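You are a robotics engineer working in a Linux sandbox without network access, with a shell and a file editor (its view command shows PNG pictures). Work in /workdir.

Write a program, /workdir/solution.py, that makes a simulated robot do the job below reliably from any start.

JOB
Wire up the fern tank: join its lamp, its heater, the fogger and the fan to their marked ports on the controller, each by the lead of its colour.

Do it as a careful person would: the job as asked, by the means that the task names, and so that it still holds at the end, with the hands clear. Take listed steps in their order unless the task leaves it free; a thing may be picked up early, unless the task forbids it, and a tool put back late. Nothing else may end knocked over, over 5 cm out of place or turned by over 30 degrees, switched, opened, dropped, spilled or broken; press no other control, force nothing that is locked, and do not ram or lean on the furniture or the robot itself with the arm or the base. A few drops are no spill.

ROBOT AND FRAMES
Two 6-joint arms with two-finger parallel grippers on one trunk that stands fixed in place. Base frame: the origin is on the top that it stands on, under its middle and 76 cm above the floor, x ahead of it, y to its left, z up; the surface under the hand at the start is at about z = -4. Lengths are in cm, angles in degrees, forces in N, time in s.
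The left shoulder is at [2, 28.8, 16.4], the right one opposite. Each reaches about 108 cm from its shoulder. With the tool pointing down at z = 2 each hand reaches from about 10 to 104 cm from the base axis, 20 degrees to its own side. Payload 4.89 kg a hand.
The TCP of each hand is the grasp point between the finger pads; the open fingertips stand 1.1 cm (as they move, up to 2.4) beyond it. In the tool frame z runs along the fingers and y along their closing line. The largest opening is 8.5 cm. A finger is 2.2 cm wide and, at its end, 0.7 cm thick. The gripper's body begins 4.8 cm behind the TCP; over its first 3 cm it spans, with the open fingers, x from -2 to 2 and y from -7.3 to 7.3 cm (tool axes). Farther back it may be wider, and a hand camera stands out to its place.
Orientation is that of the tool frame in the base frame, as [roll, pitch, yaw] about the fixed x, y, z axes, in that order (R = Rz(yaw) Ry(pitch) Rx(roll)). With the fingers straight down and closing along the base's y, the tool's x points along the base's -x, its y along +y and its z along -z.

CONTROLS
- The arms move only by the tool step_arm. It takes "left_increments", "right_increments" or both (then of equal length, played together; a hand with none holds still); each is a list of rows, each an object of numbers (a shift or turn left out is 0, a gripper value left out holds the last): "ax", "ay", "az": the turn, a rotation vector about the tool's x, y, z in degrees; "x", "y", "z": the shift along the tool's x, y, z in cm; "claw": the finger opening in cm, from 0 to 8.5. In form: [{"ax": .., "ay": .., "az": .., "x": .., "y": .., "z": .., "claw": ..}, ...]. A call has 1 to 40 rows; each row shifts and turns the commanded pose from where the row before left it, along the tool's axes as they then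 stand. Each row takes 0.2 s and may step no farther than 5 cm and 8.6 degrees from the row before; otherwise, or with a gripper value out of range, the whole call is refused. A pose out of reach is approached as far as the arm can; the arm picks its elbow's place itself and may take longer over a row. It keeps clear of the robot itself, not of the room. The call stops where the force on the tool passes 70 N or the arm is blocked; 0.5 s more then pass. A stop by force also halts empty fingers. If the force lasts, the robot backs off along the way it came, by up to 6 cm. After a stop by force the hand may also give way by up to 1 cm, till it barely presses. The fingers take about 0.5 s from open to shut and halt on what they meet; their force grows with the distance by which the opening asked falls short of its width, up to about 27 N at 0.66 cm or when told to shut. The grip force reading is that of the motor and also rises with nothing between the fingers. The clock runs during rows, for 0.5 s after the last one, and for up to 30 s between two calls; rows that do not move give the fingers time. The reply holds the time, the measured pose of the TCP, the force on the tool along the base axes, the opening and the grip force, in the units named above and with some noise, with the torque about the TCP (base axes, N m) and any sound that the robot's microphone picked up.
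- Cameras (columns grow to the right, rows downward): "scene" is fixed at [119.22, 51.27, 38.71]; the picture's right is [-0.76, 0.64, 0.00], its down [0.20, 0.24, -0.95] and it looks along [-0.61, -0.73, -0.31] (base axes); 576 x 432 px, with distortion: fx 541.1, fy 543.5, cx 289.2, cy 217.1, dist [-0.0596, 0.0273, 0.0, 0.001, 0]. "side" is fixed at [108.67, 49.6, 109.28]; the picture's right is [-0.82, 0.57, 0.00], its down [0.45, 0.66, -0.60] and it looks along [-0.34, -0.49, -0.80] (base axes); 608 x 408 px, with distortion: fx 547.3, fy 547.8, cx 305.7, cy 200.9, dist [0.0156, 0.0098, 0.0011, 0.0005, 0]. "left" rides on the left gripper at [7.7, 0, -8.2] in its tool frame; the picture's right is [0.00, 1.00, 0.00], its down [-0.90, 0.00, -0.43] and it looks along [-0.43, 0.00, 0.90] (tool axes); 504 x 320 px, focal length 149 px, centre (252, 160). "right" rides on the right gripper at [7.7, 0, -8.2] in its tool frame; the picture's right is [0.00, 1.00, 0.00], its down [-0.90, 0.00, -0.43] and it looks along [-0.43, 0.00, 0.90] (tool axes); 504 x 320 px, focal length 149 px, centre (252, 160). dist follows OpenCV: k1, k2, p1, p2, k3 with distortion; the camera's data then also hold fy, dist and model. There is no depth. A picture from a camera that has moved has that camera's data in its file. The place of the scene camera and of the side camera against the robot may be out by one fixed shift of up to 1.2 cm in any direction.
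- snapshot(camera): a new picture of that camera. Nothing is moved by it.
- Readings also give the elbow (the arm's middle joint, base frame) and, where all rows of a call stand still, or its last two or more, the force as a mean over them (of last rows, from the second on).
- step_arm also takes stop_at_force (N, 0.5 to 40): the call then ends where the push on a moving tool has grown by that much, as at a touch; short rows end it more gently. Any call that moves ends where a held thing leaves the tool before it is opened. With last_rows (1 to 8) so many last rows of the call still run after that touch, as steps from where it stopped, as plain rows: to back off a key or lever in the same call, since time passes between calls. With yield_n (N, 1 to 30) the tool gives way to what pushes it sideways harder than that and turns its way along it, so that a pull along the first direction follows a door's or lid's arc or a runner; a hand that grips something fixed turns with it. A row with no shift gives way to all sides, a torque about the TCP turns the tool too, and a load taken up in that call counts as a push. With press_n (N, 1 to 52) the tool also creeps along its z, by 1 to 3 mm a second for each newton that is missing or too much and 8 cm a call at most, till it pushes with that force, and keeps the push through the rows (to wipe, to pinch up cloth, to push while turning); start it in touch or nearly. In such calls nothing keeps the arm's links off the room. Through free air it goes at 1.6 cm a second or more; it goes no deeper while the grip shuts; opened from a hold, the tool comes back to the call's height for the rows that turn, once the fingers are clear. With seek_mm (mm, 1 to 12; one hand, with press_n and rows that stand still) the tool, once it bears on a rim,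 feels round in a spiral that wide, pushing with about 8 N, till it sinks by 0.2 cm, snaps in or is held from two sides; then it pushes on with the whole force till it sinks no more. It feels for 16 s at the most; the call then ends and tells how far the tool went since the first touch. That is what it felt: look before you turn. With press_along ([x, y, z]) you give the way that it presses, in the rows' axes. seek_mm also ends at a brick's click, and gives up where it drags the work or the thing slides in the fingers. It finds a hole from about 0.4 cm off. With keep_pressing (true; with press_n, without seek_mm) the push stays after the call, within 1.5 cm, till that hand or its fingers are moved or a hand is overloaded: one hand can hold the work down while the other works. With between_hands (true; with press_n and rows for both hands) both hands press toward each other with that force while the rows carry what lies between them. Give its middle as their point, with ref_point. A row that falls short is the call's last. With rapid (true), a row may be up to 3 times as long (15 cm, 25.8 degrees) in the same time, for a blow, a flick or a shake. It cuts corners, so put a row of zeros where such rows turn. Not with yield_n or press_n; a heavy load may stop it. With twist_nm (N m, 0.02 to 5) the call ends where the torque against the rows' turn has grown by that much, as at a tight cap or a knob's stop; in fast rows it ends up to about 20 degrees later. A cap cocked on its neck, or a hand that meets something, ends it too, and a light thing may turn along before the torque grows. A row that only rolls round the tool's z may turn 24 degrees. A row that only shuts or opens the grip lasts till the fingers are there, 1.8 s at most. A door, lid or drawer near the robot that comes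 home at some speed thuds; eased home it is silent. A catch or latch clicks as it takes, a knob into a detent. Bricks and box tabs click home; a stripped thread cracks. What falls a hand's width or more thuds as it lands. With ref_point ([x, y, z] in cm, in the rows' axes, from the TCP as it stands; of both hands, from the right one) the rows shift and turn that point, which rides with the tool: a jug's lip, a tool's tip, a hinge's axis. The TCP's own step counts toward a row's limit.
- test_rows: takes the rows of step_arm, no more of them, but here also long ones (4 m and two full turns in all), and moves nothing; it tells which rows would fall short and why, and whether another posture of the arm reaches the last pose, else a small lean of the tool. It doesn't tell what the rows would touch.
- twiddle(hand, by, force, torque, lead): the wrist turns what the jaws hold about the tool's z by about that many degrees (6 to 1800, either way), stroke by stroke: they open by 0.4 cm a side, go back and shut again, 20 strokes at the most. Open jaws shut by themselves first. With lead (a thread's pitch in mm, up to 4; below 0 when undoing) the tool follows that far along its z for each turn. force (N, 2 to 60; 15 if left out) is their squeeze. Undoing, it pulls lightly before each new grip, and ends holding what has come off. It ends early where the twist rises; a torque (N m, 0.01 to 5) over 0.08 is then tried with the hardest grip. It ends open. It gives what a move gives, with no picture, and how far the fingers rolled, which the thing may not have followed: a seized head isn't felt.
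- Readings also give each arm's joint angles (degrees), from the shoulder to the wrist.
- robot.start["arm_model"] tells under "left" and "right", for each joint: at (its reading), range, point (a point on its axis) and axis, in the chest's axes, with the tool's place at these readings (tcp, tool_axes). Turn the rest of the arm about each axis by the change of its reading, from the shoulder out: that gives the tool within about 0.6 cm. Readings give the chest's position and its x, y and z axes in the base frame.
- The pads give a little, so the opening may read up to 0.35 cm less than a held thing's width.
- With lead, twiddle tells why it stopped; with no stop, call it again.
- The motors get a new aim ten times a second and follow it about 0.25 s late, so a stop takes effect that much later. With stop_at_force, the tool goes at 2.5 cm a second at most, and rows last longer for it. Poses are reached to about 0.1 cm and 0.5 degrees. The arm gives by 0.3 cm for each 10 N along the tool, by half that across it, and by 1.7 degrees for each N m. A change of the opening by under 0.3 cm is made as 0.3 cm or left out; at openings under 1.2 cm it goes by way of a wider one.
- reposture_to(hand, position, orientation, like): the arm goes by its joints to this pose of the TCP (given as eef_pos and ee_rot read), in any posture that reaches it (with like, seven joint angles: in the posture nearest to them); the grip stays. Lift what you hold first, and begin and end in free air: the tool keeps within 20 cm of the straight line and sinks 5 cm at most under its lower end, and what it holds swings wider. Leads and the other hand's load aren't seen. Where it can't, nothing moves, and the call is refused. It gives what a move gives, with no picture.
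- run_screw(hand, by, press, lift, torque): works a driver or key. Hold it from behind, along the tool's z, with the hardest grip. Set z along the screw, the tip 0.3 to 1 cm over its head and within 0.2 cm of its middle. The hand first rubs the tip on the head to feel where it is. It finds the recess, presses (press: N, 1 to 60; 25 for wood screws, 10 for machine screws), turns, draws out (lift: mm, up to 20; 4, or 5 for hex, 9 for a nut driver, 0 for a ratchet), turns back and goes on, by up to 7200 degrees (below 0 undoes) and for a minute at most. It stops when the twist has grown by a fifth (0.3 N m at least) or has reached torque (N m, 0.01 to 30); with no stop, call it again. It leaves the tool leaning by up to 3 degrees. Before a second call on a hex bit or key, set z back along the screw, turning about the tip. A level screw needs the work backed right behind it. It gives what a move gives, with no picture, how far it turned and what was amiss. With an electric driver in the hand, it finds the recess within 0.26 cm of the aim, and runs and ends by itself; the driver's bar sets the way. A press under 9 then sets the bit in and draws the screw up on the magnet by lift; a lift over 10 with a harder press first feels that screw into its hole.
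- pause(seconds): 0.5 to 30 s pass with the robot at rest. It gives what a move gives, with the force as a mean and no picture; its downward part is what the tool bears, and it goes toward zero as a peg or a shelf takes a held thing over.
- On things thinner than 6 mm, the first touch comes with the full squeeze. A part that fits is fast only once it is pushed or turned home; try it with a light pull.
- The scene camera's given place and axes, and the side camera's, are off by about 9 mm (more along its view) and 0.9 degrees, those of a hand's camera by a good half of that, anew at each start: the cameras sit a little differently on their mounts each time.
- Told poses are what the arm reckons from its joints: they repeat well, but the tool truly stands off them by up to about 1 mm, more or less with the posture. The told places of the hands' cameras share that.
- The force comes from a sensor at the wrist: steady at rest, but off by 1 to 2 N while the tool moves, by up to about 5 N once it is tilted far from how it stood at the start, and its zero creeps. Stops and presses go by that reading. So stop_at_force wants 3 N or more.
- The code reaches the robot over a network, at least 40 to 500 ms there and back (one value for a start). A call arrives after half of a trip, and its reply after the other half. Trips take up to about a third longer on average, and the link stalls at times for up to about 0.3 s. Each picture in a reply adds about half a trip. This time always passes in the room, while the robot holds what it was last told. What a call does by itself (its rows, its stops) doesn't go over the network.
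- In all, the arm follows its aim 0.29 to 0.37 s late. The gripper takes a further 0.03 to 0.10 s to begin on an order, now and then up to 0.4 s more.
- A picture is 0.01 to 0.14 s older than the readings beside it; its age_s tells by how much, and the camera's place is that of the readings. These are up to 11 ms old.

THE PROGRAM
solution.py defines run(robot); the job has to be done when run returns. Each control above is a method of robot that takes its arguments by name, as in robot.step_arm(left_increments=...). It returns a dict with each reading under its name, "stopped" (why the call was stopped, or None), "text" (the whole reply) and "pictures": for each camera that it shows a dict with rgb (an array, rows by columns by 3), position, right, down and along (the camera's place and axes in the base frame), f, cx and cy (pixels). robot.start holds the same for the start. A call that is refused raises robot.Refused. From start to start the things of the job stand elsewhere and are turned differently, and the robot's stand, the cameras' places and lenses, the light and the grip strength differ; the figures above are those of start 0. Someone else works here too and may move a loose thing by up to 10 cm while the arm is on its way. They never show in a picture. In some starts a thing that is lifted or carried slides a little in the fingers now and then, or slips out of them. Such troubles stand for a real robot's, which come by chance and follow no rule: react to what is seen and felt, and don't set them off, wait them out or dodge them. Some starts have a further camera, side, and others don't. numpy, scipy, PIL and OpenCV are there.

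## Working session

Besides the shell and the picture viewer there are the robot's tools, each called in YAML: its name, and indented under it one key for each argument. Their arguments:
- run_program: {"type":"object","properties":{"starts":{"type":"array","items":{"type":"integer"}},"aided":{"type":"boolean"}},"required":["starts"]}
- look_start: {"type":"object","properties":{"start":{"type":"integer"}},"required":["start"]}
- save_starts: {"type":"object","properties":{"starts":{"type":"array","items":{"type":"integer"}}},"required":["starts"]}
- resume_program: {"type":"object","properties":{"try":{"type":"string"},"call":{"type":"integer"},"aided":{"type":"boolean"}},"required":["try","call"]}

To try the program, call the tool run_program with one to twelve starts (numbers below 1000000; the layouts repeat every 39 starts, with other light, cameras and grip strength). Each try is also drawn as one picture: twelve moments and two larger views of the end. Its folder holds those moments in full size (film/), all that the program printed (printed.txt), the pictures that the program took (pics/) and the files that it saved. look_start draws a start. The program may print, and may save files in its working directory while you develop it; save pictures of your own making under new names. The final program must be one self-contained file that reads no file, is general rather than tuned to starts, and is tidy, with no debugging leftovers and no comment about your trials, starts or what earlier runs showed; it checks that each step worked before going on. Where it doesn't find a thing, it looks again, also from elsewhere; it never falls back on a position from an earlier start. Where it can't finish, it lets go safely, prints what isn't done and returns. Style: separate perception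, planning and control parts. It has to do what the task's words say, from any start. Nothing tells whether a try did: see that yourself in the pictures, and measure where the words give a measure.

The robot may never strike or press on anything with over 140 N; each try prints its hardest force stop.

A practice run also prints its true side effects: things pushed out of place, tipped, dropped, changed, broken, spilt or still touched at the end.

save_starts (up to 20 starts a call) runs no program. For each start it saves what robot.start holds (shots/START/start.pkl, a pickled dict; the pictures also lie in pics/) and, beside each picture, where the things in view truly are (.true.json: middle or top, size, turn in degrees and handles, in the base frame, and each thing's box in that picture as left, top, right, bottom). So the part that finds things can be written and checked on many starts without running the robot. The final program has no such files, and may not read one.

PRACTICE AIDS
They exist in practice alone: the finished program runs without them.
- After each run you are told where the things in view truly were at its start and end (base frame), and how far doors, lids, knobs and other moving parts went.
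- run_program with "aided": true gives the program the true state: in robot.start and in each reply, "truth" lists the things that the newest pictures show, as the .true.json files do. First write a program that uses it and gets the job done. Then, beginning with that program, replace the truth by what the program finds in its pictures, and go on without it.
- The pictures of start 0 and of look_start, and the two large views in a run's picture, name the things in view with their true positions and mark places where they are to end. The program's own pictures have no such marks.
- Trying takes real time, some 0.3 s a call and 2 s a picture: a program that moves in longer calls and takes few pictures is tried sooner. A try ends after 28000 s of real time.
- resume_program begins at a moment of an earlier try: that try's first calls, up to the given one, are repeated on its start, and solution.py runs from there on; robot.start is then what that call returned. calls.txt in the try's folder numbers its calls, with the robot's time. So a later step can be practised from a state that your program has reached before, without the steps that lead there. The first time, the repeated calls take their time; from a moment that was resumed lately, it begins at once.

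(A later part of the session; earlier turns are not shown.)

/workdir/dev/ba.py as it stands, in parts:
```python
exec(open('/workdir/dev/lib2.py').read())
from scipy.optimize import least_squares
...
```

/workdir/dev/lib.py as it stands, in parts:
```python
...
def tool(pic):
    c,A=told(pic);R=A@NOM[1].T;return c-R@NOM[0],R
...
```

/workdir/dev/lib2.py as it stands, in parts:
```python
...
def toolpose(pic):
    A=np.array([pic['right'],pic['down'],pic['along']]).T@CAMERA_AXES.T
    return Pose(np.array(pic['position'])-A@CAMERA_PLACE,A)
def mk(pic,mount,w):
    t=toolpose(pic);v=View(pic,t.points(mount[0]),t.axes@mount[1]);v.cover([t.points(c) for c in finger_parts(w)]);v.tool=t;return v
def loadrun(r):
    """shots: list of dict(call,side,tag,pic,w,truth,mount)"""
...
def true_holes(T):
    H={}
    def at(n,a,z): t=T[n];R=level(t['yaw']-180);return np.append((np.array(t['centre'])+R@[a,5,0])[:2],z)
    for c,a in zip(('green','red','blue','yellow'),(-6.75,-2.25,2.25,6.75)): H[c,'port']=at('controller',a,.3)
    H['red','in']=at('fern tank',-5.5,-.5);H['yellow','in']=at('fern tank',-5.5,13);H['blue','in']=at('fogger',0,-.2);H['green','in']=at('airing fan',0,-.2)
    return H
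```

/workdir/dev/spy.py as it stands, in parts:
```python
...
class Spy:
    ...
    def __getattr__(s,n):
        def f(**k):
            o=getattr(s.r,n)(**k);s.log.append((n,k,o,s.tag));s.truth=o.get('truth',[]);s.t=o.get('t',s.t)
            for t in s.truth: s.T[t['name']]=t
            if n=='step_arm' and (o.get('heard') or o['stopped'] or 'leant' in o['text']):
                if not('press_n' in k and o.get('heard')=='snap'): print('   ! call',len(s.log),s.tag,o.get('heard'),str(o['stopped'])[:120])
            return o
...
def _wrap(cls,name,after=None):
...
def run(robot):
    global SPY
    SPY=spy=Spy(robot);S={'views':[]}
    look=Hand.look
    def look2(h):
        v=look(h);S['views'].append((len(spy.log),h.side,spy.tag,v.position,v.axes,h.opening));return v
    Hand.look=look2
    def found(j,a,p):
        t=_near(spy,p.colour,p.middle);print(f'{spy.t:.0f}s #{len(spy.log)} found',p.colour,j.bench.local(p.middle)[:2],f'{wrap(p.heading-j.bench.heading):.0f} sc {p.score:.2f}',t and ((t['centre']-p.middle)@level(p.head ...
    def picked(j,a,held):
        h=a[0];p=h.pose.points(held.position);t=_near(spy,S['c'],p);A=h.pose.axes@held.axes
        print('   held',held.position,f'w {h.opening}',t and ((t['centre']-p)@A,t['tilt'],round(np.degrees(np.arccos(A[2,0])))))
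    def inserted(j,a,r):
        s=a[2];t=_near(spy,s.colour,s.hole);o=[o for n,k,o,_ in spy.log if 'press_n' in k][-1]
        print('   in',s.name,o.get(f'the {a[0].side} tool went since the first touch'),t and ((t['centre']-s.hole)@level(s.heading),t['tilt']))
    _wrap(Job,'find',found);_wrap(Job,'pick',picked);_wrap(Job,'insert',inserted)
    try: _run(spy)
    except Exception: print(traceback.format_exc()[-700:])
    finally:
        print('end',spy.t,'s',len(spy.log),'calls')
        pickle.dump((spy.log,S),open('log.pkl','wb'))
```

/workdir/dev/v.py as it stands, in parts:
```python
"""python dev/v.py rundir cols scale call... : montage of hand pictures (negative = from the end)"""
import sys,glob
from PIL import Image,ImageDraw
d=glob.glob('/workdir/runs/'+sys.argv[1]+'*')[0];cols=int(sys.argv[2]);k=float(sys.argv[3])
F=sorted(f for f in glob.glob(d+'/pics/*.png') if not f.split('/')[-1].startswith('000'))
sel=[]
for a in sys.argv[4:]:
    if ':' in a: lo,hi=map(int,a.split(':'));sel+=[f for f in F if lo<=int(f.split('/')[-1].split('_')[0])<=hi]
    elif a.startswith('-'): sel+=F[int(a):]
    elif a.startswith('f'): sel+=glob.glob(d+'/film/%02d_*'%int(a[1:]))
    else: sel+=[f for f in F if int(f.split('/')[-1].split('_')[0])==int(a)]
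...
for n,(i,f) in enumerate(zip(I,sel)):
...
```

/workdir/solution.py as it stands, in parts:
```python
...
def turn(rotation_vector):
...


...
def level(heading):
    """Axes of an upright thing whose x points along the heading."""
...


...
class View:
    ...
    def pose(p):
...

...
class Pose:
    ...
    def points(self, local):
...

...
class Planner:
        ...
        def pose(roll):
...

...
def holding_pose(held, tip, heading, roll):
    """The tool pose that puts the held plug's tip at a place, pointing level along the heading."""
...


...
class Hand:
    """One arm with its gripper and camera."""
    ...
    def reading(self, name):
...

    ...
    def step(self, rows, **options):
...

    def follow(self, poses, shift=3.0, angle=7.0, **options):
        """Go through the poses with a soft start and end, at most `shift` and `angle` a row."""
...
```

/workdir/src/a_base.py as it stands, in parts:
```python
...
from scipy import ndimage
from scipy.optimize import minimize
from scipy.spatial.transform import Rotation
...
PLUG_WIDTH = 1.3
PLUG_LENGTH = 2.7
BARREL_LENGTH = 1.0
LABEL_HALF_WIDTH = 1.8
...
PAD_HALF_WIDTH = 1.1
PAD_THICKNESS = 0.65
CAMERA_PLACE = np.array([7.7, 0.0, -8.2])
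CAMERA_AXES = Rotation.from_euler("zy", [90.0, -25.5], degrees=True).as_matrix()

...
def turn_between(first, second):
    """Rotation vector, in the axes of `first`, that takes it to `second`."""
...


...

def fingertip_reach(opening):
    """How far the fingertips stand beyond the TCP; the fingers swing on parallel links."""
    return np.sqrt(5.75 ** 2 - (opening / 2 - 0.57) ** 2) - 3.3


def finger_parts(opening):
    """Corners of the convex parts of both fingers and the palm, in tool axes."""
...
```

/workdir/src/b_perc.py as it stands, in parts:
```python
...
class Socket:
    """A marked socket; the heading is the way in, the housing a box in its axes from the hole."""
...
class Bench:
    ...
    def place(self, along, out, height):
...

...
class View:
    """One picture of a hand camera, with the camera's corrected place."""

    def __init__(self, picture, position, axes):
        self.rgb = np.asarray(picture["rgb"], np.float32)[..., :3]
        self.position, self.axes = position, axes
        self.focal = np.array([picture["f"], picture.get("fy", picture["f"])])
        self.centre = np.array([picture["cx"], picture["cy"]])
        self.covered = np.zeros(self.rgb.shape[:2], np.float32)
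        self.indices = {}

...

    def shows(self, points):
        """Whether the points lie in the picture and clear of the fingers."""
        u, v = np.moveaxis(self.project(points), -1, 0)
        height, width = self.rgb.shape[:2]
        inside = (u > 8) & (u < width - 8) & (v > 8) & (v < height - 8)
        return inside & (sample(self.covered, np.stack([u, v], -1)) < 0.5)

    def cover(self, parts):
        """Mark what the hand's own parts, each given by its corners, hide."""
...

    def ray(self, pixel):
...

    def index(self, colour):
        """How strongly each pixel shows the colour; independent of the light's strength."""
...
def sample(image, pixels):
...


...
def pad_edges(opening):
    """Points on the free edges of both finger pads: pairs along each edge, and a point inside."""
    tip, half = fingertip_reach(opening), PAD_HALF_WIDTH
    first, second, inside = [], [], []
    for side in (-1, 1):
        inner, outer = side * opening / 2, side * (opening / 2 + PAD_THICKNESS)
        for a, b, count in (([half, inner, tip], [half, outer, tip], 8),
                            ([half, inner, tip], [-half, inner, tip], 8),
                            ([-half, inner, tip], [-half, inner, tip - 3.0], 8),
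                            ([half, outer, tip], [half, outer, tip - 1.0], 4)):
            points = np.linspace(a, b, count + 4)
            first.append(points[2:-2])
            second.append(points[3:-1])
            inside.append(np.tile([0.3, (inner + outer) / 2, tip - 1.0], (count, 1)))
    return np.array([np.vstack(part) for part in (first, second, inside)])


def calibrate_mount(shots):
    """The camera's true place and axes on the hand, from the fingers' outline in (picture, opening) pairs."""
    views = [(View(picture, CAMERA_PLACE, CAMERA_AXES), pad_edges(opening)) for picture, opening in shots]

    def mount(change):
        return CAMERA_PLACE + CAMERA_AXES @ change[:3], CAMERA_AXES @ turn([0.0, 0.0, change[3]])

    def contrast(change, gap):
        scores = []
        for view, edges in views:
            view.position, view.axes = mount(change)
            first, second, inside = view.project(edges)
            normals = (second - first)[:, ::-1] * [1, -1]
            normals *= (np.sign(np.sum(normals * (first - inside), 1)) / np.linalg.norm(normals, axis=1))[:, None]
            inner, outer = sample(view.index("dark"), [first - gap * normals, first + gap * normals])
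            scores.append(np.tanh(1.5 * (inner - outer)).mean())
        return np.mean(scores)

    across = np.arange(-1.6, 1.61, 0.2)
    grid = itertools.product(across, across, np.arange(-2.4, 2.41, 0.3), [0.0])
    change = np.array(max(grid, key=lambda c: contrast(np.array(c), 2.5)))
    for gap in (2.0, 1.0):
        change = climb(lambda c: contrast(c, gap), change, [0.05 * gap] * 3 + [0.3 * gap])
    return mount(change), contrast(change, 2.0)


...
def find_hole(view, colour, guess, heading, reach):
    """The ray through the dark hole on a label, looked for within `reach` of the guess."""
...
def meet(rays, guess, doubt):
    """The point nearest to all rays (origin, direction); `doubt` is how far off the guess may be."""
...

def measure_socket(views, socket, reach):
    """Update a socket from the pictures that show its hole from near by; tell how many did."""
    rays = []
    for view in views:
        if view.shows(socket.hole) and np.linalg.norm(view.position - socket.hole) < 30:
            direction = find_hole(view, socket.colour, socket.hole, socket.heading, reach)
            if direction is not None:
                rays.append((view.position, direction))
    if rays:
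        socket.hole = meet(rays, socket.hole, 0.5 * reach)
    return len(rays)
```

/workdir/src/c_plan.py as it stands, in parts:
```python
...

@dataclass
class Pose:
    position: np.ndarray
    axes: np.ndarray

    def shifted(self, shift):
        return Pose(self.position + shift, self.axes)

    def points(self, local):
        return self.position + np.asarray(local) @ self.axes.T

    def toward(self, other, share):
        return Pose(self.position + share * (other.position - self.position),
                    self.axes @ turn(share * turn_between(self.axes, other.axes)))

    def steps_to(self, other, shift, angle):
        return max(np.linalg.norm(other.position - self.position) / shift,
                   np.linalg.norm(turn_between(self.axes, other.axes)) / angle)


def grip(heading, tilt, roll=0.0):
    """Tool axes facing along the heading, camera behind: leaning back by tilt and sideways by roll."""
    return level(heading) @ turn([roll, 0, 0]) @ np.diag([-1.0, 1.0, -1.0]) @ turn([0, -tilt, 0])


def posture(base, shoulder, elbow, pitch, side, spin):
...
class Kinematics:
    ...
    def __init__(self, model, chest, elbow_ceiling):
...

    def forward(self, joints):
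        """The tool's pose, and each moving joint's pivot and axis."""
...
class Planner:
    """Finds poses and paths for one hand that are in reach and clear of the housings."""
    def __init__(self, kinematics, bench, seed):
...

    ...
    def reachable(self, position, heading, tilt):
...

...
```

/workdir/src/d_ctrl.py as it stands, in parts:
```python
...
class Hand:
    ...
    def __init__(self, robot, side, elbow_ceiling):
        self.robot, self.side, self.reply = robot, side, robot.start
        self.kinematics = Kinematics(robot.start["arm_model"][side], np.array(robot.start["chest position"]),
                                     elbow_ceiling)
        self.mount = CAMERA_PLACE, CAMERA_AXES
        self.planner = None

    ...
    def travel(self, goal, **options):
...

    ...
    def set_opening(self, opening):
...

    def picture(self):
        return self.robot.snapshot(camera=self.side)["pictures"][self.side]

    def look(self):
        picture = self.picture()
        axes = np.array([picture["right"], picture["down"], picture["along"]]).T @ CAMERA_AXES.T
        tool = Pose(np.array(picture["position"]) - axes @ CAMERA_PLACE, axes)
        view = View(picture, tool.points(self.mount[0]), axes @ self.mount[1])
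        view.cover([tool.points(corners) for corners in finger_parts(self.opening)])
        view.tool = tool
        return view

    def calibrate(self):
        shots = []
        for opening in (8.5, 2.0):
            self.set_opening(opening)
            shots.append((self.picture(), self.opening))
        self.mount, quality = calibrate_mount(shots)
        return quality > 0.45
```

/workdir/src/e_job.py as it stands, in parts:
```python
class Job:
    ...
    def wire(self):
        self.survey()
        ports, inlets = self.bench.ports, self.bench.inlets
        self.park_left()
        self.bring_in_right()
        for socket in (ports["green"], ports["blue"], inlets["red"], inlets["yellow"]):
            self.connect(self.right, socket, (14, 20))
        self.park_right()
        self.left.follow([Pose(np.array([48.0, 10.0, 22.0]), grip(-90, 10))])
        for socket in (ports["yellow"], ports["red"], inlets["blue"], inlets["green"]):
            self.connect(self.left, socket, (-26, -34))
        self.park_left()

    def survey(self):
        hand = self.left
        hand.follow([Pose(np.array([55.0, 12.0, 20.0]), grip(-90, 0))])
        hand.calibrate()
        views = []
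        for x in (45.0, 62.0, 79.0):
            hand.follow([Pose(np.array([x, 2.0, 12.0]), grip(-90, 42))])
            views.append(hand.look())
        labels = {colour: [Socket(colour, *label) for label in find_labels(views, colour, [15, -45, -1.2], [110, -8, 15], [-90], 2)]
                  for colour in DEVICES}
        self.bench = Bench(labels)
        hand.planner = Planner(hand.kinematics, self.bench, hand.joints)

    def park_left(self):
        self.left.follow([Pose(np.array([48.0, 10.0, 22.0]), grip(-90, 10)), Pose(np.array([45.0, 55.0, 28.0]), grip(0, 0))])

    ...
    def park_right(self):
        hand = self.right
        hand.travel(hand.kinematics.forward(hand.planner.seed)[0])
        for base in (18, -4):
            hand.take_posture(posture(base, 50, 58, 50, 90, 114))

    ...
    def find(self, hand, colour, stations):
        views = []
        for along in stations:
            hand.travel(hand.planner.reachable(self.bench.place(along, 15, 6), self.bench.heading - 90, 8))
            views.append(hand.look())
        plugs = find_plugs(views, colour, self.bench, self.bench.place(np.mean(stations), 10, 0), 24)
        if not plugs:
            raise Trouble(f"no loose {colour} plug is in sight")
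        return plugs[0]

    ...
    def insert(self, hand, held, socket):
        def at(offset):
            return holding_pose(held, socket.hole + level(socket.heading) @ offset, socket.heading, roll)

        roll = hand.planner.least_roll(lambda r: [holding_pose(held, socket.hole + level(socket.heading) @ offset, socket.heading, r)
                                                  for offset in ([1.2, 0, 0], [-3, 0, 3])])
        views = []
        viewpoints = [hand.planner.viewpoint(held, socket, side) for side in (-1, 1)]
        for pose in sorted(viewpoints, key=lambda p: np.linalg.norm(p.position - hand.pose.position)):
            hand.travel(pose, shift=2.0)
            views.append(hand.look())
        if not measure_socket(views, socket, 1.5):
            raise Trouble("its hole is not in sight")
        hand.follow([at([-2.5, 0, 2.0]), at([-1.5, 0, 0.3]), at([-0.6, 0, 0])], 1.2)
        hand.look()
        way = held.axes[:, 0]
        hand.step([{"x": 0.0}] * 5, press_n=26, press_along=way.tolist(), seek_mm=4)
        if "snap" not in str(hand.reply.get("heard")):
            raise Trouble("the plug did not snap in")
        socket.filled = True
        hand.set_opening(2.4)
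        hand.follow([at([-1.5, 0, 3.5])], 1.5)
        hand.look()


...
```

resume_program:
  try: "015_start1"
  call: 70
  aided: true

```text
start 1: the program ran to its end; ended at 196 s after 53 calls; force stops 0; side effects: cl fog lead a is still touched; picture: runs/017_start1/film.png
truly, at the start (base frame, cm): blue lead middle [67.4, -18.3, -2.7]; blue barrel plug middle [93.5, -19.1, -2.3], turned 78.0 degrees; blue barrel plug middle [41.3, -17.5, -2.3], turned -80.0 degrees; yellow lead middle [71.5, -15.0, -2.7]; yellow barrel plug middle [97.6, -15.8, -2.3], turned 82.0 degrees; yellow barrel plug middle [45.4, -14.2, -2.3], turned -80.0 degrees; green lead middle [67.6, -11.4, -2.7]; green barrel plug middle [93.7, -12.3, -2.3], turned 86.0 degrees; green barrel plug middle [41.5, -10.7, -2.3], turned -83.0 degrees; red lead middle [71.7, -8.2, -2.7]; red barrel plug middle [97.8, -9.0, -2.3], turned 84.0 degrees; red barrel plug middle [45.7, -7.4, -2.3], turned -77.0 degrees; airing fan middle [36.6, -26.5, 3.9], turned 178.0 degrees; fogger middle [49.1, -26.9, 6.0], turned 178.0 degrees; climate set board middle [69.4, -19.5, -1.2], turned 178.0 degrees
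truly, at the end (base frame, cm): blue lead middle [65.3, -12.9, -2.1]; blue barrel plug middle [79.7, -20.0, 0.2], turned 22.0 degrees; blue barrel plug middle [42.0, -17.6, -2.3], turned -143.0 degrees; yellow lead middle [71.5, -15.0, -2.7]; yellow barrel plug middle [97.6, -15.8, -2.3], turned 77.0 degrees; yellow barrel plug middle [45.4, -14.2, -2.3], turned -78.0 degrees; green lead middle [60.3, -7.9, -2.2]; green barrel plug middle [70.6, -21.2, 0.4], turned 175.0 degrees; green barrel plug middle [37.9, -11.2, -2.3], turned 153.0 degrees; red lead middle [71.7, -8.2, -2.7]; red barrel plug middle [97.8, -9.0, -2.3], turned 76.0 degrees; red barrel plug middle [45.7, -7.4, -2.3], turned 6.0 degrees; controller middle [77.1, -27.9, 0.5], turned 178.0 degrees; climate set board middle [69.4, -19.6, -1.2], turned 178.0 degrees; fern tank middle [99.6, -28.5, 6.5], turned 178.0 degrees; yellow t-shirt middle [93.0, -46.0, -0.8], its own corners (two of the hem, then the upper outer ends) [[92.5, -38.1, -3.9], [93.3, -45.3, -3.9], [83.1, -50.9, -3.9], [100.6, -40.5, -3.9]], the middle of its top edge [90.7, -54.3, -3.5], 20% lying open
0 0 [ 0.26 -0.05 -0.03] [-0.4  1.1  0. ] [79.6, -20.7, 0.4] 90 None stopped in row 10 (right hand)
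0.1 0 [ 0.09 -0.03 -0.03] [-0.6  0.3 -0.2] [79.6, -20.5, 0.4] 90 None stopped in row 7 (right hand):
-0.1 0 [ 0.3  -0.03 -0.04] [-0.1  0.8  0.3] [79.6, -20.7, 0.4] 89 None stopped in row 11 (right hand)
0.2 0 [ 0.2  -0.03 -0.01] [-2.7  0.7  0.7] [79.7, -20.6, 0.4] 90 None stopped in row 8 (right hand):
-0.2 0 [ 0.19 -0.07  0.  ] [ 2.9  0.8 -0.8] [79.6, -20.6, 0.4] 89 None stopped in row 9 (right hand):
0 0.1 [ 0.18 -0.02  0.16] [ 0.5  0.  -0.9] [79.6, -20.6, 0.6] 90 None stopped in row 9 (right hand):
0 -0.1 [ 0.3  -0.07 -0.03] [ 0.1  1.  -0.4] [79.6, -20.7, 0.4] 89 None stopped in row 10 (right hand)
0 0.2 [0.18 0.04 0.16] [ 0.   0.  -0.9] [79.7, -20.6, 0.6] 89 None stopped in row 9 (right hand):
0 -0.2 [ 0.11 -0.05 -0.01] [-0.4 -0.2  0.8] [79.6, -20.5, 0.4] 90 None stopped in row 8 (right hand):
0.3 0 [ 0.14  0.22 -0.07] [-0.5  0.5  0.3] [79.9, -20.5, 0.4] 90 None stopped in row 9 (right hand):
-0.3 0 [ 0.15 -0.08 -0.02] [ 4.2  1.8 -2.2] [79.5, -20.6, 0.5] 89 None stopped in row 9 (right hand):
0 0.3 [ 0.12 -0.01  0.41] [0.2 1.  0.2] [79.6, -20.5, 0.8] 89 None stopped in row 9 (right hand):
0 -0.3 [ 0.18  0.02 -0.21] [-0.1 -0.1  1.2] [79.7, -20.6, 0.2] 90 None stopped in row 8 (right hand):
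```

```bash
cd /workdir; cat src/[a-d]_*.py > solution.py; cat >> solution.py <<'E'
import pickle
np.set_printoptions(precision=2,suppress=True,linewidth=170)
def run(robot):
    h=Hand.__new__(Hand);h.robot=robot;h.side='right';h.step([{'x':0.}])
    tr=lambda:min([t for t in h.reply['truth'] if t['name']=='blue barrel plug'],key=lambda t:abs(t['centre'][0]-80))
    a=31.5;A=np.diag([-1.,1,-1])@turn([0,a,0]);c=h.pose.axes.T@(np.array([79.79,-20.0,.2])-h.pose.position)
    held=Pose(c+.05*A[:,0],A);hole=np.array([79.54,-22.87,.4]);W=level(-92)
    at=lambda *o:holding_pose(held,hole+W@o,-92,0)
    off=lambda:(h.pose.points(held.points([2.35,0,0]))-hole)@W
    def state(): return off(),h.reading('contact_force'),tr()['centre'],tr()['tilt'],h.reply.get('heard') or '',(h.reply['stopped'] or '')[:50]
    row=lambda k:dict(zip('xyz',map(float,held.axes[:,0]*k)))
    for n,(dy,dz) in enumerate([(0,.3),(0,.2),(0,-.3),(.25,0),(0,0)]):
        h.follow([at(-.4,dy,dz)],.5);h.follow([at(-.3,dy,dz)],.5);print('try',dy,dz,*state())
        if n==4:
            for k in range(14):
                h.step([row(.15),row(0)]);print('   ',*state())
                if h.reply.get('heard'): break
            break
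        h.step([row(.2)]*15,stop_at_force=28);print('  push',*state())
        for k in range(8):
            h.step([row(-.25),row(0)])
            if n==1:print('    pull',*state())
            if off()[0]<-.2: break
        print('  out',*state())
E
```

```text
(no output)
```

resume_program:
  try: "015_start1"
  call: 70
  aided: true

```text
start 1: the program ran to its end; ended at 177 s after 46 calls; force stops 0; side effects: cl fog lead a is still touched; picture: runs/018_start1/film.png
truly, at the start (base frame, cm): blue lead middle [67.4, -18.3, -2.7]; blue barrel plug middle [93.5, -19.1, -2.3], turned 78.0 degrees; blue barrel plug middle [41.3, -17.5, -2.3], turned -80.0 degrees; yellow lead middle [71.5, -15.0, -2.7]; yellow barrel plug middle [97.6, -15.8, -2.3], turned 82.0 degrees; yellow barrel plug middle [45.4, -14.2, -2.3], turned -80.0 degrees; green lead middle [67.6, -11.4, -2.7]; green barrel plug middle [93.7, -12.3, -2.3], turned 86.0 degrees; green barrel plug middle [41.5, -10.7, -2.3], turned -83.0 degrees; red lead middle [71.7, -8.2, -2.7]; red barrel plug middle [97.8, -9.0, -2.3], turned 84.0 degrees; red barrel plug middle [45.7, -7.4, -2.3], turned -77.0 degrees; airing fan middle [36.6, -26.5, 3.9], turned 178.0 degrees; fogger middle [49.1, -26.9, 6.0], turned 178.0 degrees; climate set board middle [69.4, -19.5, -1.2], turned 178.0 degrees
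truly, at the end (base frame, cm): blue lead middle [65.3, -13.3, -2.0]; blue barrel plug middle [79.6, -21.4, 0.4], turned 44.0 degrees; blue barrel plug middle [42.0, -17.7, -2.3], turned 132.0 degrees; yellow lead middle [71.5, -15.0, -2.7]; yellow barrel plug middle [97.6, -15.9, -2.3], turned 59.0 degrees; yellow barrel plug middle [45.4, -14.2, -2.3], turned -82.0 degrees; green lead middle [60.3, -7.9, -2.2]; green barrel plug middle [70.6, -21.2, 0.4], turned 173.0 degrees; green barrel plug middle [37.9, -11.2, -2.3], turned 156.0 degrees; red lead middle [71.7, -8.2, -2.7]; red barrel plug middle [97.8, -9.1, -2.3], turned 72.0 degrees; red barrel plug middle [45.7, -7.4, -2.3], turned 9.0 degrees; controller middle [77.1, -27.9, 0.5], turned 178.0 degrees; climate set board middle [69.4, -19.6, -1.2], turned 178.0 degrees; fern tank middle [99.6, -28.5, 6.5], turned 178.0 degrees; yellow t-shirt middle [93.0, -46.0, -0.8], its own corners (two of the hem, then the upper outer ends) [[92.5, -38.1, -3.9], [93.3, -45.3, -3.9], [83.1, -50.9, -3.9], [100.6, -40.5, -3.9]], the middle of its top edge [90.7, -54.3, -3.5], 20% lying open
try 0 0.3 [-0.34 -0.03  0.35] [ 0.5 -0.5 -0.2] [79.6, -20.1, 0.8] 90  
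  push [ 0.1  -0.01  0.43] [0.8 2.  0.3] [79.6, -20.5, 0.9] 89  stopped in row 10 (right hand): the force on the t
  out [-0.27  0.03  0.35] [ 0.3 -0.8  0.3] [79.7, -20.1, 0.8] 90  
try 0 0.2 [-0.37  0.02  0.21] [ 0.3 -0.6  0.6] [79.7, -20.1, 0.7] 90  
  push [ 1.07 -0.04  0.01] [ 1.7  1.8 -3.1] [79.5, -21.5, 0.5] 87 snap stopped in row 15 (right hand): the force on the t
    pull [ 1.05 -0.05  0.01] [-1.7 -3.  -3.1] [79.6, -21.5, 0.5] 89  
    pull [ 1.02 -0.04  0.01] [-2.  -7.9 -3.9] [79.6, -21.4, 0.4] 89  
    pull [ 0.77 -0.03  0.01] [-2.1 -8.4 -3.4] [79.6, -21.2, 0.5] 89  
    pull [ 0.07 -0.05  0.04] [-0.2  1.  -4.1] [79.6, -20.5, 0.5] 88 pop 
    pull [-0.1   0.08  0.21] [ 0.6 -1.1  0.4] [79.7, -20.3, 0.6] 88  
    pull [-0.33  0.01  0.15] [ 0.4 -0.9  0.6] [79.7, -20.1, 0.6] 88  
  out [-0.33  0.01  0.15] [ 0.4 -0.9  0.6] [79.7, -20.1, 0.6] 88  
try 0 -0.3 [-0.37 -0.07 -0.24] [ 0.8 -0.4  0.4] [79.6, -20.1, 0.2] 89  
  push [ 1.07  0.02 -0.02] [0.7 1.3 0.1] [79.6, -21.5, 0.5] 88 snap stopped in row 15 (right hand): the force on the t
  out [-0.44  0.01 -0.02] [ 0.3 -1.   0.5] [79.6, -20.0, 0.5] 88  
try 0.25 0 [-0.26  0.24  0.02] [ 0.1 -0.2  0.1] [79.9, -20.2, 0.5] 89  
  push [ 1.08  0.03 -0.04] [-2.3  2.3 -0.9] [79.6, -21.5, 0.4] 89 snap stopped in row 15 (right hand): the force on the t
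  out [-0.3   0.26 -0.02] [ 0.4 -0.6 -0.2] [79.9, -20.1, 0.4] 89  
try 0 0 [-0.4  -0.01  0.03] [ 0.5 -0.7  0.3] [79.6, -20.0, 0.5] 89  
    [-0.16  0.02  0.04] [ 0.3 -0.4  0.2] [79.6, -20.2, 0.5] 89  
    [-0.07 -0.03  0.01] [ 0.  -0.3  0.3] [79.6, -20.3, 0.5] 89  
    [ 0.11  0.03 -0.  ] [ 1.3  1.1 -0.4] [79.6, -20.5, 0.4] 89  
    [ 0.22  0.   -0.01] [1.6 2.2 0. ] [79.6, -20.6, 0.4] 89  
    [ 0.28  0.03 -0.  ] [ 0.5  4.  -0.6] [79.6, -20.7, 0.4] 89  
    [ 0.36  0.04 -0.01] [ 0.5  5.  -0.6] [79.6, -20.8, 0.4] 89  
    [ 0.5   0.01 -0.01] [ 1.4  6.6 -0.9] [79.6, -20.9, 0.4] 89  
    [ 0.55  0.02 -0.  ] [ 2.3  8.6 -1.2] [79.6, -21.0, 0.5] 89  
    [ 0.58  0.02 -0.  ] [ 3.4 10.4 -1.5] [79.6, -21.0, 0.5] 89  
    [0.66 0.03 0.01] [ 1.9 13.4 -1.7] [79.6, -21.1, 0.5] 88  
    [ 1.04  0.02 -0.01] [ 2.6  7.6 -1.2] [79.6, -21.4, 0.4] 89 snap
```

```bash
cd /workdir; python - <<'E'
p='/workdir/src/a_base.py';s=open(p).read()
s=s.replace('from scipy.optimize import minimize','from scipy.optimize import least_squares, minimize').replace('BARREL_LENGTH = 1.0','BARREL_LENGTH = 0.9')
s=s.replace('''def fingertip_reach''','''@dataclass
class Pose:
    position: np.ndarray
    axes: np.ndarray

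    def shifted(self, shift):
        return Pose(self.position + shift, self.axes)

    def points(self, local):
        return self.position + np.asarray(local) @ self.axes.T

    def carrying(self, local):
        """The pose of a thing that is fixed to this frame."""
        return Pose(self.points(local.position), self.axes @ local.axes)

    def toward(self, other, share):
        return Pose(self.position + share * (other.position - self.position),
                    self.axes @ turn(share * turn_between(self.axes, other.axes)))

    def steps_to(self, other, shift, angle):
        return max(np.linalg.norm(other.position - self.position) / shift,
                   np.linalg.norm(turn_between(self.axes, other.axes)) / angle)


def fingertip_reach''',1)
open(p,'w').write(s)

p='/workdir/src/c_plan.py';s=open(p).read()
i=s.index('@dataclass\nclass Pose');j=s.index('def grip(')
s=s[:i]+s[j:]
open(p,'w').write(s)

p='/workdir/src/b_perc.py';s=open(p).read()
i=s.index('    def __init__(self, picture, position, axes):');j=s.index('    def shows(')
s=s[:i]+'''    def __init__(self, picture, tool, mount, opening):
        self.rgb = np.asarray(picture["rgb"], np.float32)[..., :3]
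        self.focal = np.array([picture["f"], picture.get("fy", picture["f"])])
        self.centre = np.array([picture["cx"], picture["cy"]])
        self.tool, self.opening = tool, opening
        self.remount(mount)
        self.covered = np.zeros(self.rgb.shape[:2], np.float32)
        self.cover([tool.points(corners) for corners in finger_parts(opening)])
        self.indices = {}

    def remount(self, mount):
        camera = self.tool.carrying(mount)
        self.position, self.axes = camera.position, camera.axes

    def project(self, points):
        local = (np.asarray(points) - self.position) @ self.axes
        return local[..., :2] / np.maximum(local[..., 2:], 0.1) * self.focal + self.centre

'''+s[j:]
i=s.index('def calibrate_mount');j=s.index('    across = np.arange(-1.6')
s=s[:i]+'''def calibrate_mount(views):
    """The camera's true pose on the hand, from the outline of the fingers, and how well that fits."""
    edges = [view.tool.points(pad_edges(view.opening)) for view in views]

    def mount(change):
        return Pose(CAMERA_PLACE + CAMERA_AXES @ change[:3], CAMERA_AXES @ turn([0.0, 0.0, change[3]]))

    def contrast(change, gap):
        scores = []
        for view, points in zip(views, edges):
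            view.remount(mount(change))
            first, second, inside = view.project(points)
            normals = (second - first)[:, ::-1] * [1, -1]
            normals *= (np.sign(np.sum(normals * (first - inside), 1)) / np.linalg.norm(normals, axis=1))[:, None]
            inner, outer = sample(view.index("dark"), [first - gap * normals, first + gap * normals])
            scores.append(np.tanh(1.5 * (inner - outer)).mean())
        return np.mean(scores)

'''+s[j:]
i=s.index('def measure_socket')
s=s[:i]+'''def sight_hole(view, socket, reach):
    """The ray through a socket's hole, if the picture shows it from near by and from the front."""
    sight = socket.hole - view.position
    distance = np.linalg.norm(sight)
    if view.shows(socket.hole) and distance < 32 and sight @ level(socket.heading)[:, 0] > 0.45 * distance:
        return find_hole(view, socket.colour, socket.hole, socket.heading, reach)
    return None


def measure_socket(views, socket, reach):
    """Update a socket from the pictures that show its hole; tell how many did."""
    rays = [(view.position, sight_hole(view, socket, reach)) for view in views]
    rays = [ray for ray in rays if ray[1] is not None]
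    if rays:
        socket.hole = meet(rays, socket.hole, 0.5 * reach)
    return len(rays)


def refine_mount(mount, views, sockets):
    """Adjust the camera's pose about the fingertips, and the holes, until the rays through each hole meet."""
    sights = [(view, k, sight_hole(view, socket, 1.5)) for view in views for k, socket in enumerate(sockets)]
    sights = [(view, k, view.project(view.position + ray)) for view, k, ray in sights if ray is not None]
    pivot = np.array([0.0, 0.0, fingertip_reach(PLUG_WIDTH)])
    holes = np.array([socket.hole for socket in sockets])
    doubts = np.array([0.1, 0.1, 0.15] + [0.8] * 3 + [1.0] * holes.size)

    def moved(change):
        swing = mount.axes @ turn(change[3:6]) @ mount.axes.T
        return Pose(pivot + swing @ (mount.position - pivot) + mount.axes @ change[:3], swing @ mount.axes)

    def errors(change):
        trial, places = moved(change), holes + change[6:].reshape(-1, 3)
        for view in views:
            view.remount(trial)
        return np.concatenate([*((view.project(places[k]) - pixel) / 0.3 for view, k, pixel in sights), change / doubts])

    change = least_squares(errors, 0 * doubts, loss="soft_l1").x
    for socket, shift in zip(sockets, change[6:].reshape(-1, 3)):
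        socket.hole = socket.hole + shift
    return moved(change)
'''
open(p,'w').write(s)

p='/workdir/src/d_ctrl.py';s=open(p).read()
s=s.replace('self.mount = CAMERA_PLACE, CAMERA_AXES','self.mount = Pose(CAMERA_PLACE, CAMERA_AXES)')
i=s.index('    def picture(self)')
s=s[:i]+'''    def look(self):
        picture = self.robot.snapshot(camera=self.side)["pictures"][self.side]
        axes = np.array([picture["right"], picture["down"], picture["along"]]).T @ CAMERA_AXES.T
        return View(picture, Pose(np.array(picture["position"]) - axes @ CAMERA_PLACE, axes), self.mount, self.opening)

    def calibrate(self):
        views = []
        for opening in (8.5, 2.0):
            self.set_opening(opening)
            views.append(self.look())
        self.mount, quality = calibrate_mount(views)
        return quality > 0.45

    def push(self, held, distance, **options):
        """Move along the held plug's axis in short rows."""
        count = int(np.ceil(abs(distance) / 0.2))
        return self.step([dict(zip("xyz", map(float, held.axes[:, 0] * distance / count)))] * count, **options)
'''
open(p,'w').write(s)

p='/workdir/src/e_job.py';s=open(p).read()
s=s.replace('''        hand.planner = Planner(hand.kinematics, self.bench, hand.joints)
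''','''        hand.planner = Planner(hand.kinematics, self.bench, hand.joints)
        self.sight_in(hand)
''')
s=s.replace('''    def park_left''','''    def sight_in(self, hand):
        """Look at the sockets from several sides, to true up the camera's mount and their places."""
        views = []
        for along, out, height, skew, tilt in ((-9, 8, 4, 25, 35), (-3, 5, 6, 0, 42), (5, 9, 3, 0, 12), (12, 6, 5, -25, 35)):
            hand.travel(hand.planner.reachable(self.bench.place(along, out, height), self.bench.heading - 90 + skew, tilt))
            views.append(hand.look())
        hand.mount = refine_mount(hand.mount, views, self.bench.sockets)

    def park_left''')
i=s.index('        way = held.axes[:, 0]');j=s.index('        if "snap"')
s=s[:i]+'        hand.push(held, 4.0, stop_at_force=28)\n'+s[j:]
s=s.replace("at([-0.6, 0, 0])], 1.2)","at([-0.5, 0, 0])], 1.2)")
open(p,'w').write(s)

p='/workdir/dev/spy.py';s=open(p).read()
s=s.replace("if not('press_n' in k and o.get('heard')=='snap')","if not('stop_at_force' in k and o.get('heard')=='snap')")
s=s.replace("""o=[o for n,k,o,_ in spy.log if 'press_n' in k][-1]
        print('   in',s.name,o.get(f'the {a[0].side} tool went since the first touch'),""","""i=[i for i,(n,k,o,_) in enumerate(spy.log) if 'stop_at_force' in k][-1];e=a[0].side+'_eef_pos'
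        pre=[o for n,k,o,_ in spy.log[:i] if n=='step_arm'][-1]
        print('   in',s.name,(np.array(spy.log[i][2][e])-pre[e])@level(s.heading),""")
s=s.replace("""    _wrap(Job,'find'""","""    def sighted(j,a,r):
        T=spy.T;t=T.get('controller')
        if t: print('sighted',a[0].side,a[0].mount.position,turn_between(CAMERA_AXES,a[0].mount.axes),'ports',(j.bench.origin*0+np.mean([s.hole for s in j.bench.ports.values()],0)-t['centre'])@level(t['yaw']-180)-[0,5,-.1])
    _wrap(Job,'sight_in',sighted)
    _wrap(Job,'find'""")
open(p,'w').write(s)
p='/workdir/dev/lib2.py';s=open(p).read()
s=s.replace("t=toolpose(pic);v=View(pic,t.points(mount[0]),t.axes@mount[1]);v.cover([t.points(c) for c in finger_parts(w)]);v.tool=t;return v","return View(pic,toolpose(pic),mount if isinstance(mount,Pose) else Pose(*mount),w)")
s=s.replace("a,.3)","a,.4)").replace("-5.5,-.5)","-5.5,-.4)").replace("0,-.2)","0,0.)")
open(p,'w').write(s)
E
dev/mk
```

```text
(no output)
```

run_program:
  starts: [1,2]
  aided: true

```text
start 1: the program ran to its end; ended at 184 s after 121 calls; force stops 0; side effects: none; picture: runs/019_start1/film.png
truly, at the start (base frame, cm): blue lead middle [67.4, -18.3, -2.7]; blue barrel plug middle [93.5, -19.1, -2.3], turned 78.0 degrees; blue barrel plug middle [41.3, -17.5, -2.3], turned -80.0 degrees; yellow lead middle [71.5, -15.0, -2.7]; yellow barrel plug middle [97.6, -15.8, -2.3], turned 82.0 degrees; yellow barrel plug middle [45.4, -14.2, -2.3], turned -80.0 degrees; green lead middle [67.6, -11.4, -2.7]; green barrel plug middle [93.7, -12.3, -2.3], turned 86.0 degrees; green barrel plug middle [41.5, -10.7, -2.3], turned -83.0 degrees; red lead middle [71.7, -8.2, -2.7]; red barrel plug middle [97.8, -9.0, -2.3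], turned 84.0 degrees; red barrel plug middle [45.7, -7.4, -2.3], turned -77.0 degrees; airing fan middle [36.6, -26.5, 3.9], turned 178.0 degrees; fogger middle [49.1, -26.9, 6.0], turned 178.0 degrees; climate set board middle [69.4, -19.5, -1.2], turned 178.0 degrees
truly, at the end (base frame, cm): blue lead middle [65.3, -12.7, -2.0]; blue barrel plug middle [79.5, -21.5, 0.4], turned 18.0 degrees; blue barrel plug middle [41.9, -17.8, -2.3], turned 83.0 degrees; yellow lead middle [71.5, -15.0, -2.7]; yellow barrel plug middle [97.6, -15.8, -2.3], turned -83.0 degrees; yellow barrel plug middle [45.4, -14.2, -2.3], turned -14.0 degrees; green lead middle [61.0, -7.7, -2.1]; green barrel plug middle [70.6, -21.2, 0.4], turned 172.0 degrees; green barrel plug middle [38.8, -11.1, -2.3], turned 173.0 degrees; red lead middle [76.1, -9.8, -2.5]; red barrel plug middle [94.3, -21.9, -0.5], turned -12.0 degrees; red barrel plug middle [50.7, -6.5, -2.3], turned 37.0 degrees; fern tank middle [99.6, -28.6, 6.5], turned 178.0 degrees; controller middle [77.1, -27.9, 0.5], turned 178.0 degrees; climate set board middle [69.4, -19.6, -1.2], turned 178.0 degrees; kitchen scale middle [132.0, -11.9, 12.9], turned -180.0 degrees
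sighted left [ 7.75  0.32 -7.44] [-0.87  0.26  0.01] ports [-0.05 -0.01 -0.18]
sighted right [ 7.89 -0.3  -7.39] [-0.21 -0.49  0.03] ports [-0.02  0.02 -0.06]
84s #48 found green [16.14 11.17] 1 sc 0.87 (array([-0.04, -0.03,  0.05]), 90)
   held [0.18 0.   2.27] w 1.31 (array([0.06, 0.05, 0.05]), 88, 91)
   in controller's fan port [ 1.38 -0.06  0.08] (array([-1.35, -0.04,  0.15]), 88)
117s #71 found blue [16.2   4.32] -3 sc 0.87 (array([-0.06,  0.01,  0.05]), 90)
   held [0.29 0.   2.58] w 1.31 (array([ 0.03,  0.04, -0.02]), 90, 88)
   in controller's fogger port [ 1.37 -0.02  0.15] (array([-1.35, -0.05,  0.18]), 89)
152s #98 found red [20.13 14.62] 0 sc 0.77 (array([-0.04, -0.04,  0.05]), 90)
   held [0.28 0.   2.29] w 1.31 (array([-0.08,  0.03, -0.01]), 90, 90)
   in heater [ 1.59 -0.08  0.2 ] (array([-1.43, -0.06, -0.02]), 93)
184s #121 found yellow [20.5   8.42] 129 sc 0.46 (array([-0.27,  0.69,  0.05]), 90)
lamp: no way to grasp the yellow plug where it lies
solution.py", line 857, in run
    Job(robot).wire()
    ~~~~~~~~~~~~~~~^^
  File "solution.py", line 740, in wire
    self.connect(self.right, socket, (14, 20))
    ~~~~~~~~~~~~^^^^^^^^^^^^^^^^^^^^^^^^^^^^^^
  File "solution.py", line 792, in connect
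    held = self.pick(hand, plug)
  File "solution.py", line 880, in g
    try: r=f(self,*a,**k)
           ~^^^^^^^^^^^^^
  File "solution.py", line 811, in pick
    pose, above, opening = hand.planner.grasp(plug)
                           ~~~~~~~~~~~~~~~~~~^^^^^^
  File "solution.py", line 595, in grasp
    raise Trouble(f"no way to grasp the {plug.colour} plug where it lies")
<run_path>.Trouble: no way to grasp the yellow plug where it lies

end 184.0 s 121 calls

start 2: the program ran to its end; ended at 165 s after 115 calls; force stops 0; side effects: none; picture: runs/019_start2/film.png
truly, at the start (base frame, cm): blue lead middle [66.7, -17.6, -2.7]; blue barrel plug middle [92.8, -17.2, -2.3], turned 58.0 degrees; blue barrel plug middle [40.6, -17.9, -2.3], turned -68.0 degrees; yellow lead middle [70.7, -14.1, -2.7]; yellow barrel plug middle [96.7, -13.8, -2.3], turned 74.0 degrees; yellow barrel plug middle [44.6, -14.5, -2.3], turned -64.0 degrees; green lead middle [66.6, -10.7, -2.7]; green barrel plug middle [92.7, -10.4, -2.3], turned 84.0 degrees; green barrel plug middle [40.6, -11.1, -2.3], turned -57.0 degrees; red lead middle [70.6, -7.3, -2.7]; red barrel plug middle [96.7, -7.0, -2.3], turned 84.0 degrees; red barrel plug middle [44.5, -7.7, -2.3], turned -36.0 degrees; fogger middle [49.0, -26.6, 6.0], turned 178.0 degrees; airing fan middle [36.3, -27.2, 3.9], turned -179.0 degrees; climate set board middle [68.7, -18.7, -1.2], turned -179.0 degrees; controller middle [76.8, -26.6, 0.5], turned -179.0 degrees
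truly, at the end (base frame, cm): blue lead middle [64.6, -12.2, -2.0]; blue barrel plug middle [79.0, -20.2, 0.5], turned 35.0 degrees; blue barrel plug middle [41.5, -18.1, -2.3], turned 86.0 degrees; yellow lead middle [70.7, -14.1, -2.7]; yellow barrel plug middle [96.7, -13.8, -2.3], turned -84.0 degrees; yellow barrel plug middle [44.6, -14.5, -2.3], turned 85.0 degrees; green lead middle [59.7, -7.3, -2.0]; green barrel plug middle [70.0, -20.4, 0.4], turned 180.0 degrees; green barrel plug middle [37.7, -11.6, -2.3], turned -114.0 degrees; red lead middle [75.2, -8.7, -2.4]; red barrel plug middle [93.8, -20.0, -0.4], turned 1.0 degrees; red barrel plug middle [49.7, -6.4, -2.3], turned 55.0 degrees; fern tank middle [99.3, -26.4, 6.5], turned -179.0 degrees; controller middle [76.8, -26.7, 0.5], turned -179.0 degrees; climate set board middle [68.7, -18.8, -1.2], turned -179.0 degrees; kitchen scale middle [132.0, -12.0, 12.9], turned 180.0 degrees
sighted left [ 7.34  0.37 -7.35] [ 0.27  0.29 -0.65] ports [ 0.05 -0.04  0.03]
sighted right [ 7.07  0.28 -7.08] [-0.36  0.47  0.3 ] ports [-0.   -0.06 -0.07]
73s #44 found green [16.16 11.5 ] 1 sc 0.85 (array([-0.07, -0.  ,  0.05]), 90)
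   held [ 0.23 -0.    2.32] w 1.29 (array([0.04, 0.  , 0.02]), 90, 90)
   in controller's fan port [ 1.17 -0.06  0.3 ] (array([-1.69,  0.02,  0.24]), 89)
103s #67 found blue [16.22  4.66] 0 sc 0.84 (array([-0.02,  0.04,  0.05]), 90)
   held [0.33 0.   2.42] w 1.32 (array([0.16, 0.03, 0.12]), 89, 88)
   in controller's fogger port [ 1.15 -0.07  0.28] (array([-1.51, -0.02,  0.24]), 88)
135s #92 found red [20.06 14.95] 1 sc 0.75 (array([ 0.02, -0.04,  0.05]), 90)
   held [0.26 0.   2.29] w 1.32 (array([0.22, 0.02, 0.04]), 90, 90)
   in heater [ 1.06 -0.11  0.16] (array([-1.58, -0.03,  0.18]), 90)
165s #115 found yellow [20.35  8.6 ] 141 sc 0.49 (array([-0.11,  0.55,  0.05]), 90)
lamp: no way to grasp the yellow plug where it lies
solution.py", line 857, in run
    Job(robot).wire()
    ~~~~~~~~~~~~~~~^^
  File "solution.py", line 740, in wire
    self.connect(self.right, socket, (14, 20))
    ~~~~~~~~~~~~^^^^^^^^^^^^^^^^^^^^^^^^^^^^^^
  File "solution.py", line 792, in connect
    held = self.pick(hand, plug)
  File "solution.py", line 880, in g
    try: r=f(self,*a,**k)
           ~^^^^^^^^^^^^^
  File "solution.py", line 811, in pick
    pose, above, opening = hand.planner.grasp(plug)
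                           ~~~~~~~~~~~~~~~~~~^^^^^^
  File "solution.py", line 595, in grasp
    raise Trouble(f"no way to grasp the {plug.colour} plug where it lies")
<run_path>.Trouble: no way to grasp the yellow plug where it lies

end 165.0 s 115 calls
```

```bash
cd /workdir; python dev/v.py 019_start1 3 1 -5 f11; python dev/ba.py 019_start1 2>&1 | head -0
```

```text
(no output)
```

View /workdir/dev/z.png

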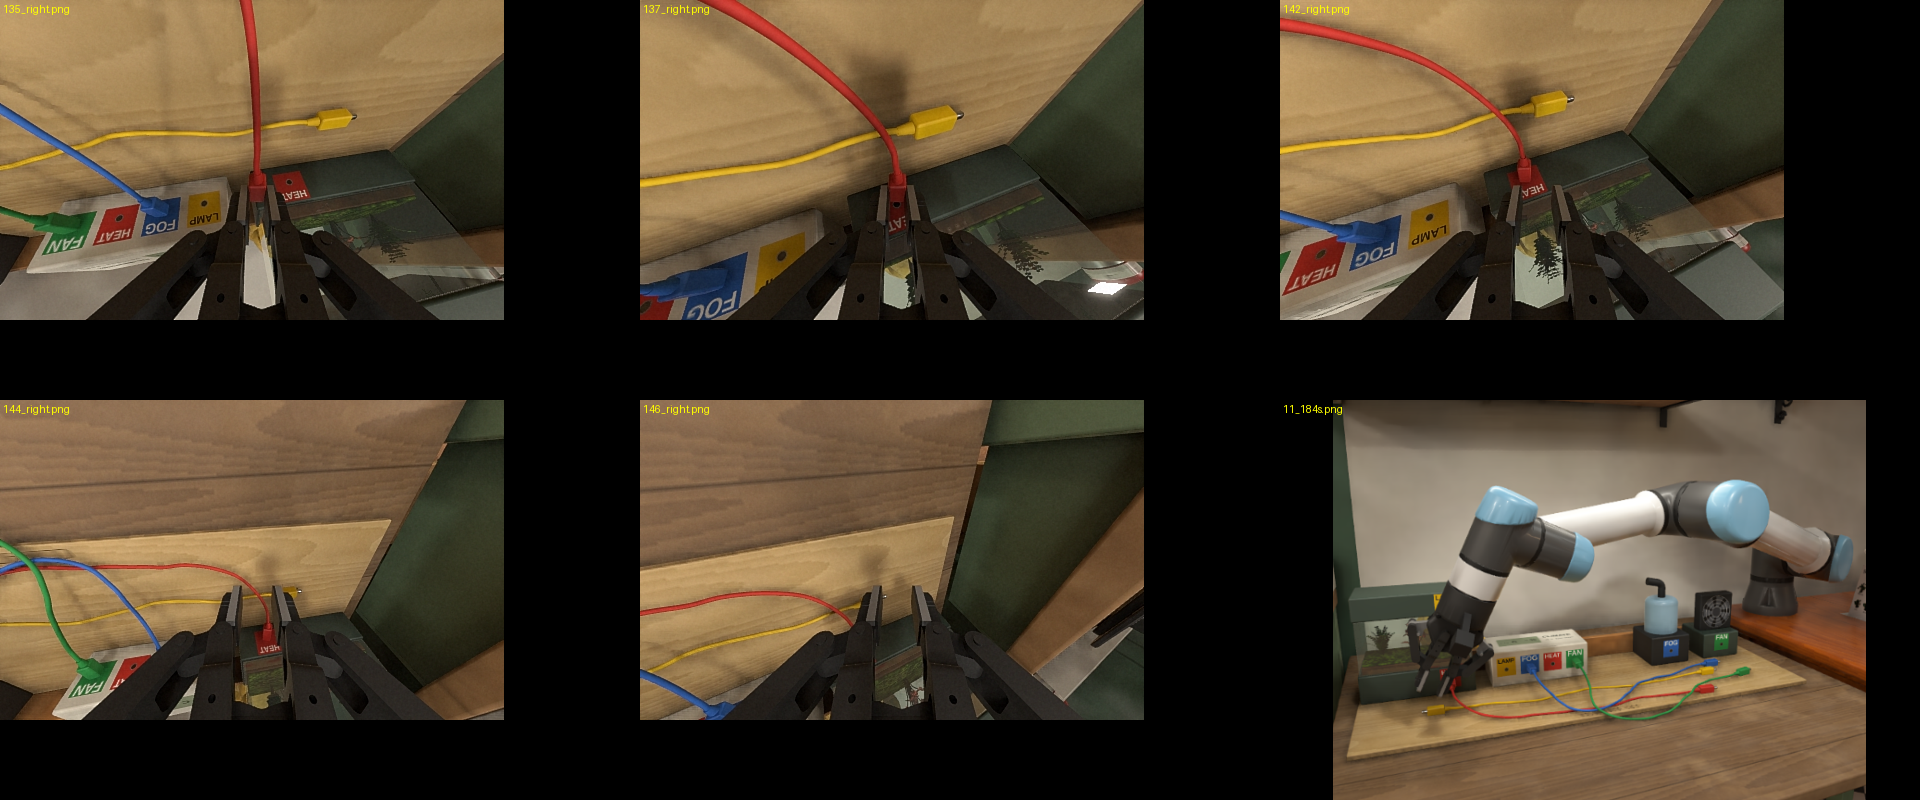

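```bash
cd /workdir; cat > dev/ba.py <<'E'
exec(open('/workdir/dev/lib2.py').read())
q=np.array([.2,0,2.3])
for run in sys.argv[1:]:
  S,T=loadrun(run);H=true_holes(T);K=list(H);hd=T['controller']['yaw']-270
  for side in('left','right'):
    E=[e for e in S if e['side']==side];obs=[]
    if len(E)<6: continue
    m0,ql=calibrate_mount([mk(e['pic'],e['mount'],e['w']) for e in E[:2]]);m=E[-1]['mount']
    for e in E[2:]:
        v=mk(e['pic'],m,e['w'])
        for k,key in enumerate(K):
            r=sight_hole(v,Socket(key[0],H[key],hd),.9)
            if r is not None: obs.append((e,k,v.project(v.position+r*10),v))
    if len(obs)<8: continue
    P0=np.array([H[k] for k in K]);M=lambda x:Pose(m[0]+m[1]@x[:3],m[1]@turn(x[3:6]))
    def res(x):
        P=P0+x[6:].reshape(-1,3);out=[]
        for e,k,uv,v in obs:
            v.remount(M(x));out.append(v.project(P[k])-uv)
        return np.r_[np.ravel(out)/.3,x[6:]/np.tile([.2,.15,.06],8),x[3:6]/.7]
    f=least_squares(res,np.zeros(30),loss='soft_l1');B=M(f.x)
    inc=lambda p:(q-p.position)@p.axes
    print(run,side,len(obs),'rms %.2f'%(np.sqrt(np.mean(f.fun[:2*len(obs)]**2))*.3),'q%.2f'%ql,'best-finger',inc(B)-inc(m0),'best-refined',inc(B)-inc(Pose(*m)),turn_between(m[1],B.axes),'z',np.array([P0[k,2]+f.x[8+3*k] for k in range(8) if sum(o[1]==k for o in obs)>1]))
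E
python dev/ba.py 019_start1 019_start2
```

```text
019_start1 left 11 rms 0.05 q0.61 best-finger [ 0.02 -0.16  0.15] best-refined [ 0.02 -0.16  0.15] [-0.79  0.06 -0.31] z [ 0.39  0.4  -0.43]
019_start1 right 72 rms 0.23 q0.53 best-finger [ 0.   -0.09  0.16] best-refined [-0.03 -0.04  0.05] [ 0.01 -0.21  0.11] z [ 0.42  0.41  0.4   0.4  -0.4   0.03]
019_start2 left 10 rms 0.06 q0.51 best-finger [-0.02  0.04  0.04] best-refined [-0.02  0.04  0.04] [ 0.35  0.18 -0.33] z [ 0.41  0.41 -0.41]
019_start2 right 59 rms 0.41 q0.50 best-finger [-0.01 -0.11  0.17] best-refined [-0.   -0.06  0.13] [-0.01 -0.47  0.02] z [ 0.4   0.41  0.42  0.42 -0.38  0.03]
```

```bash
cd /workdir; python - <<'E'
p='/workdir/src/a_base.py';s=open(p).read()
s=s.replace('PAD_THICKNESS = 0.65\n','PAD_THICKNESS = 0.65\nPAD_BEVEL = 0.18\n')
open(p,'w').write(s)
p='/workdir/src/b_perc.py';s=open(p).read()
s=s.replace('tip, half = fingertip_reach(opening), PAD_HALF_WIDTH','tip, half = fingertip_reach(opening) - PAD_BEVEL, PAD_HALF_WIDTH')
open(p,'w').write(s)
p='/workdir/src/e_job.py';s=open(p).read()
s=s.replace("self.bench.place(along, 15, 6), self.bench.heading - 90, 8))","self.bench.place(along, 9, 8), self.bench.heading - 90, 12))")
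s=s.replace("socket, (14, 20))","socket, (10, 18))").replace("socket, (-26, -34))","socket, (-24, -34))")
s=s.replace("hand.travel(hand.kinematics.forward(hand.planner.seed)[0])","hand.travel(hand.planner.reachable(self.bench.place(17, 18, 20), self.bench.heading - 90, 30))")
open(p,'w').write(s)
E
dev/mk
```

```text
(no output)
```

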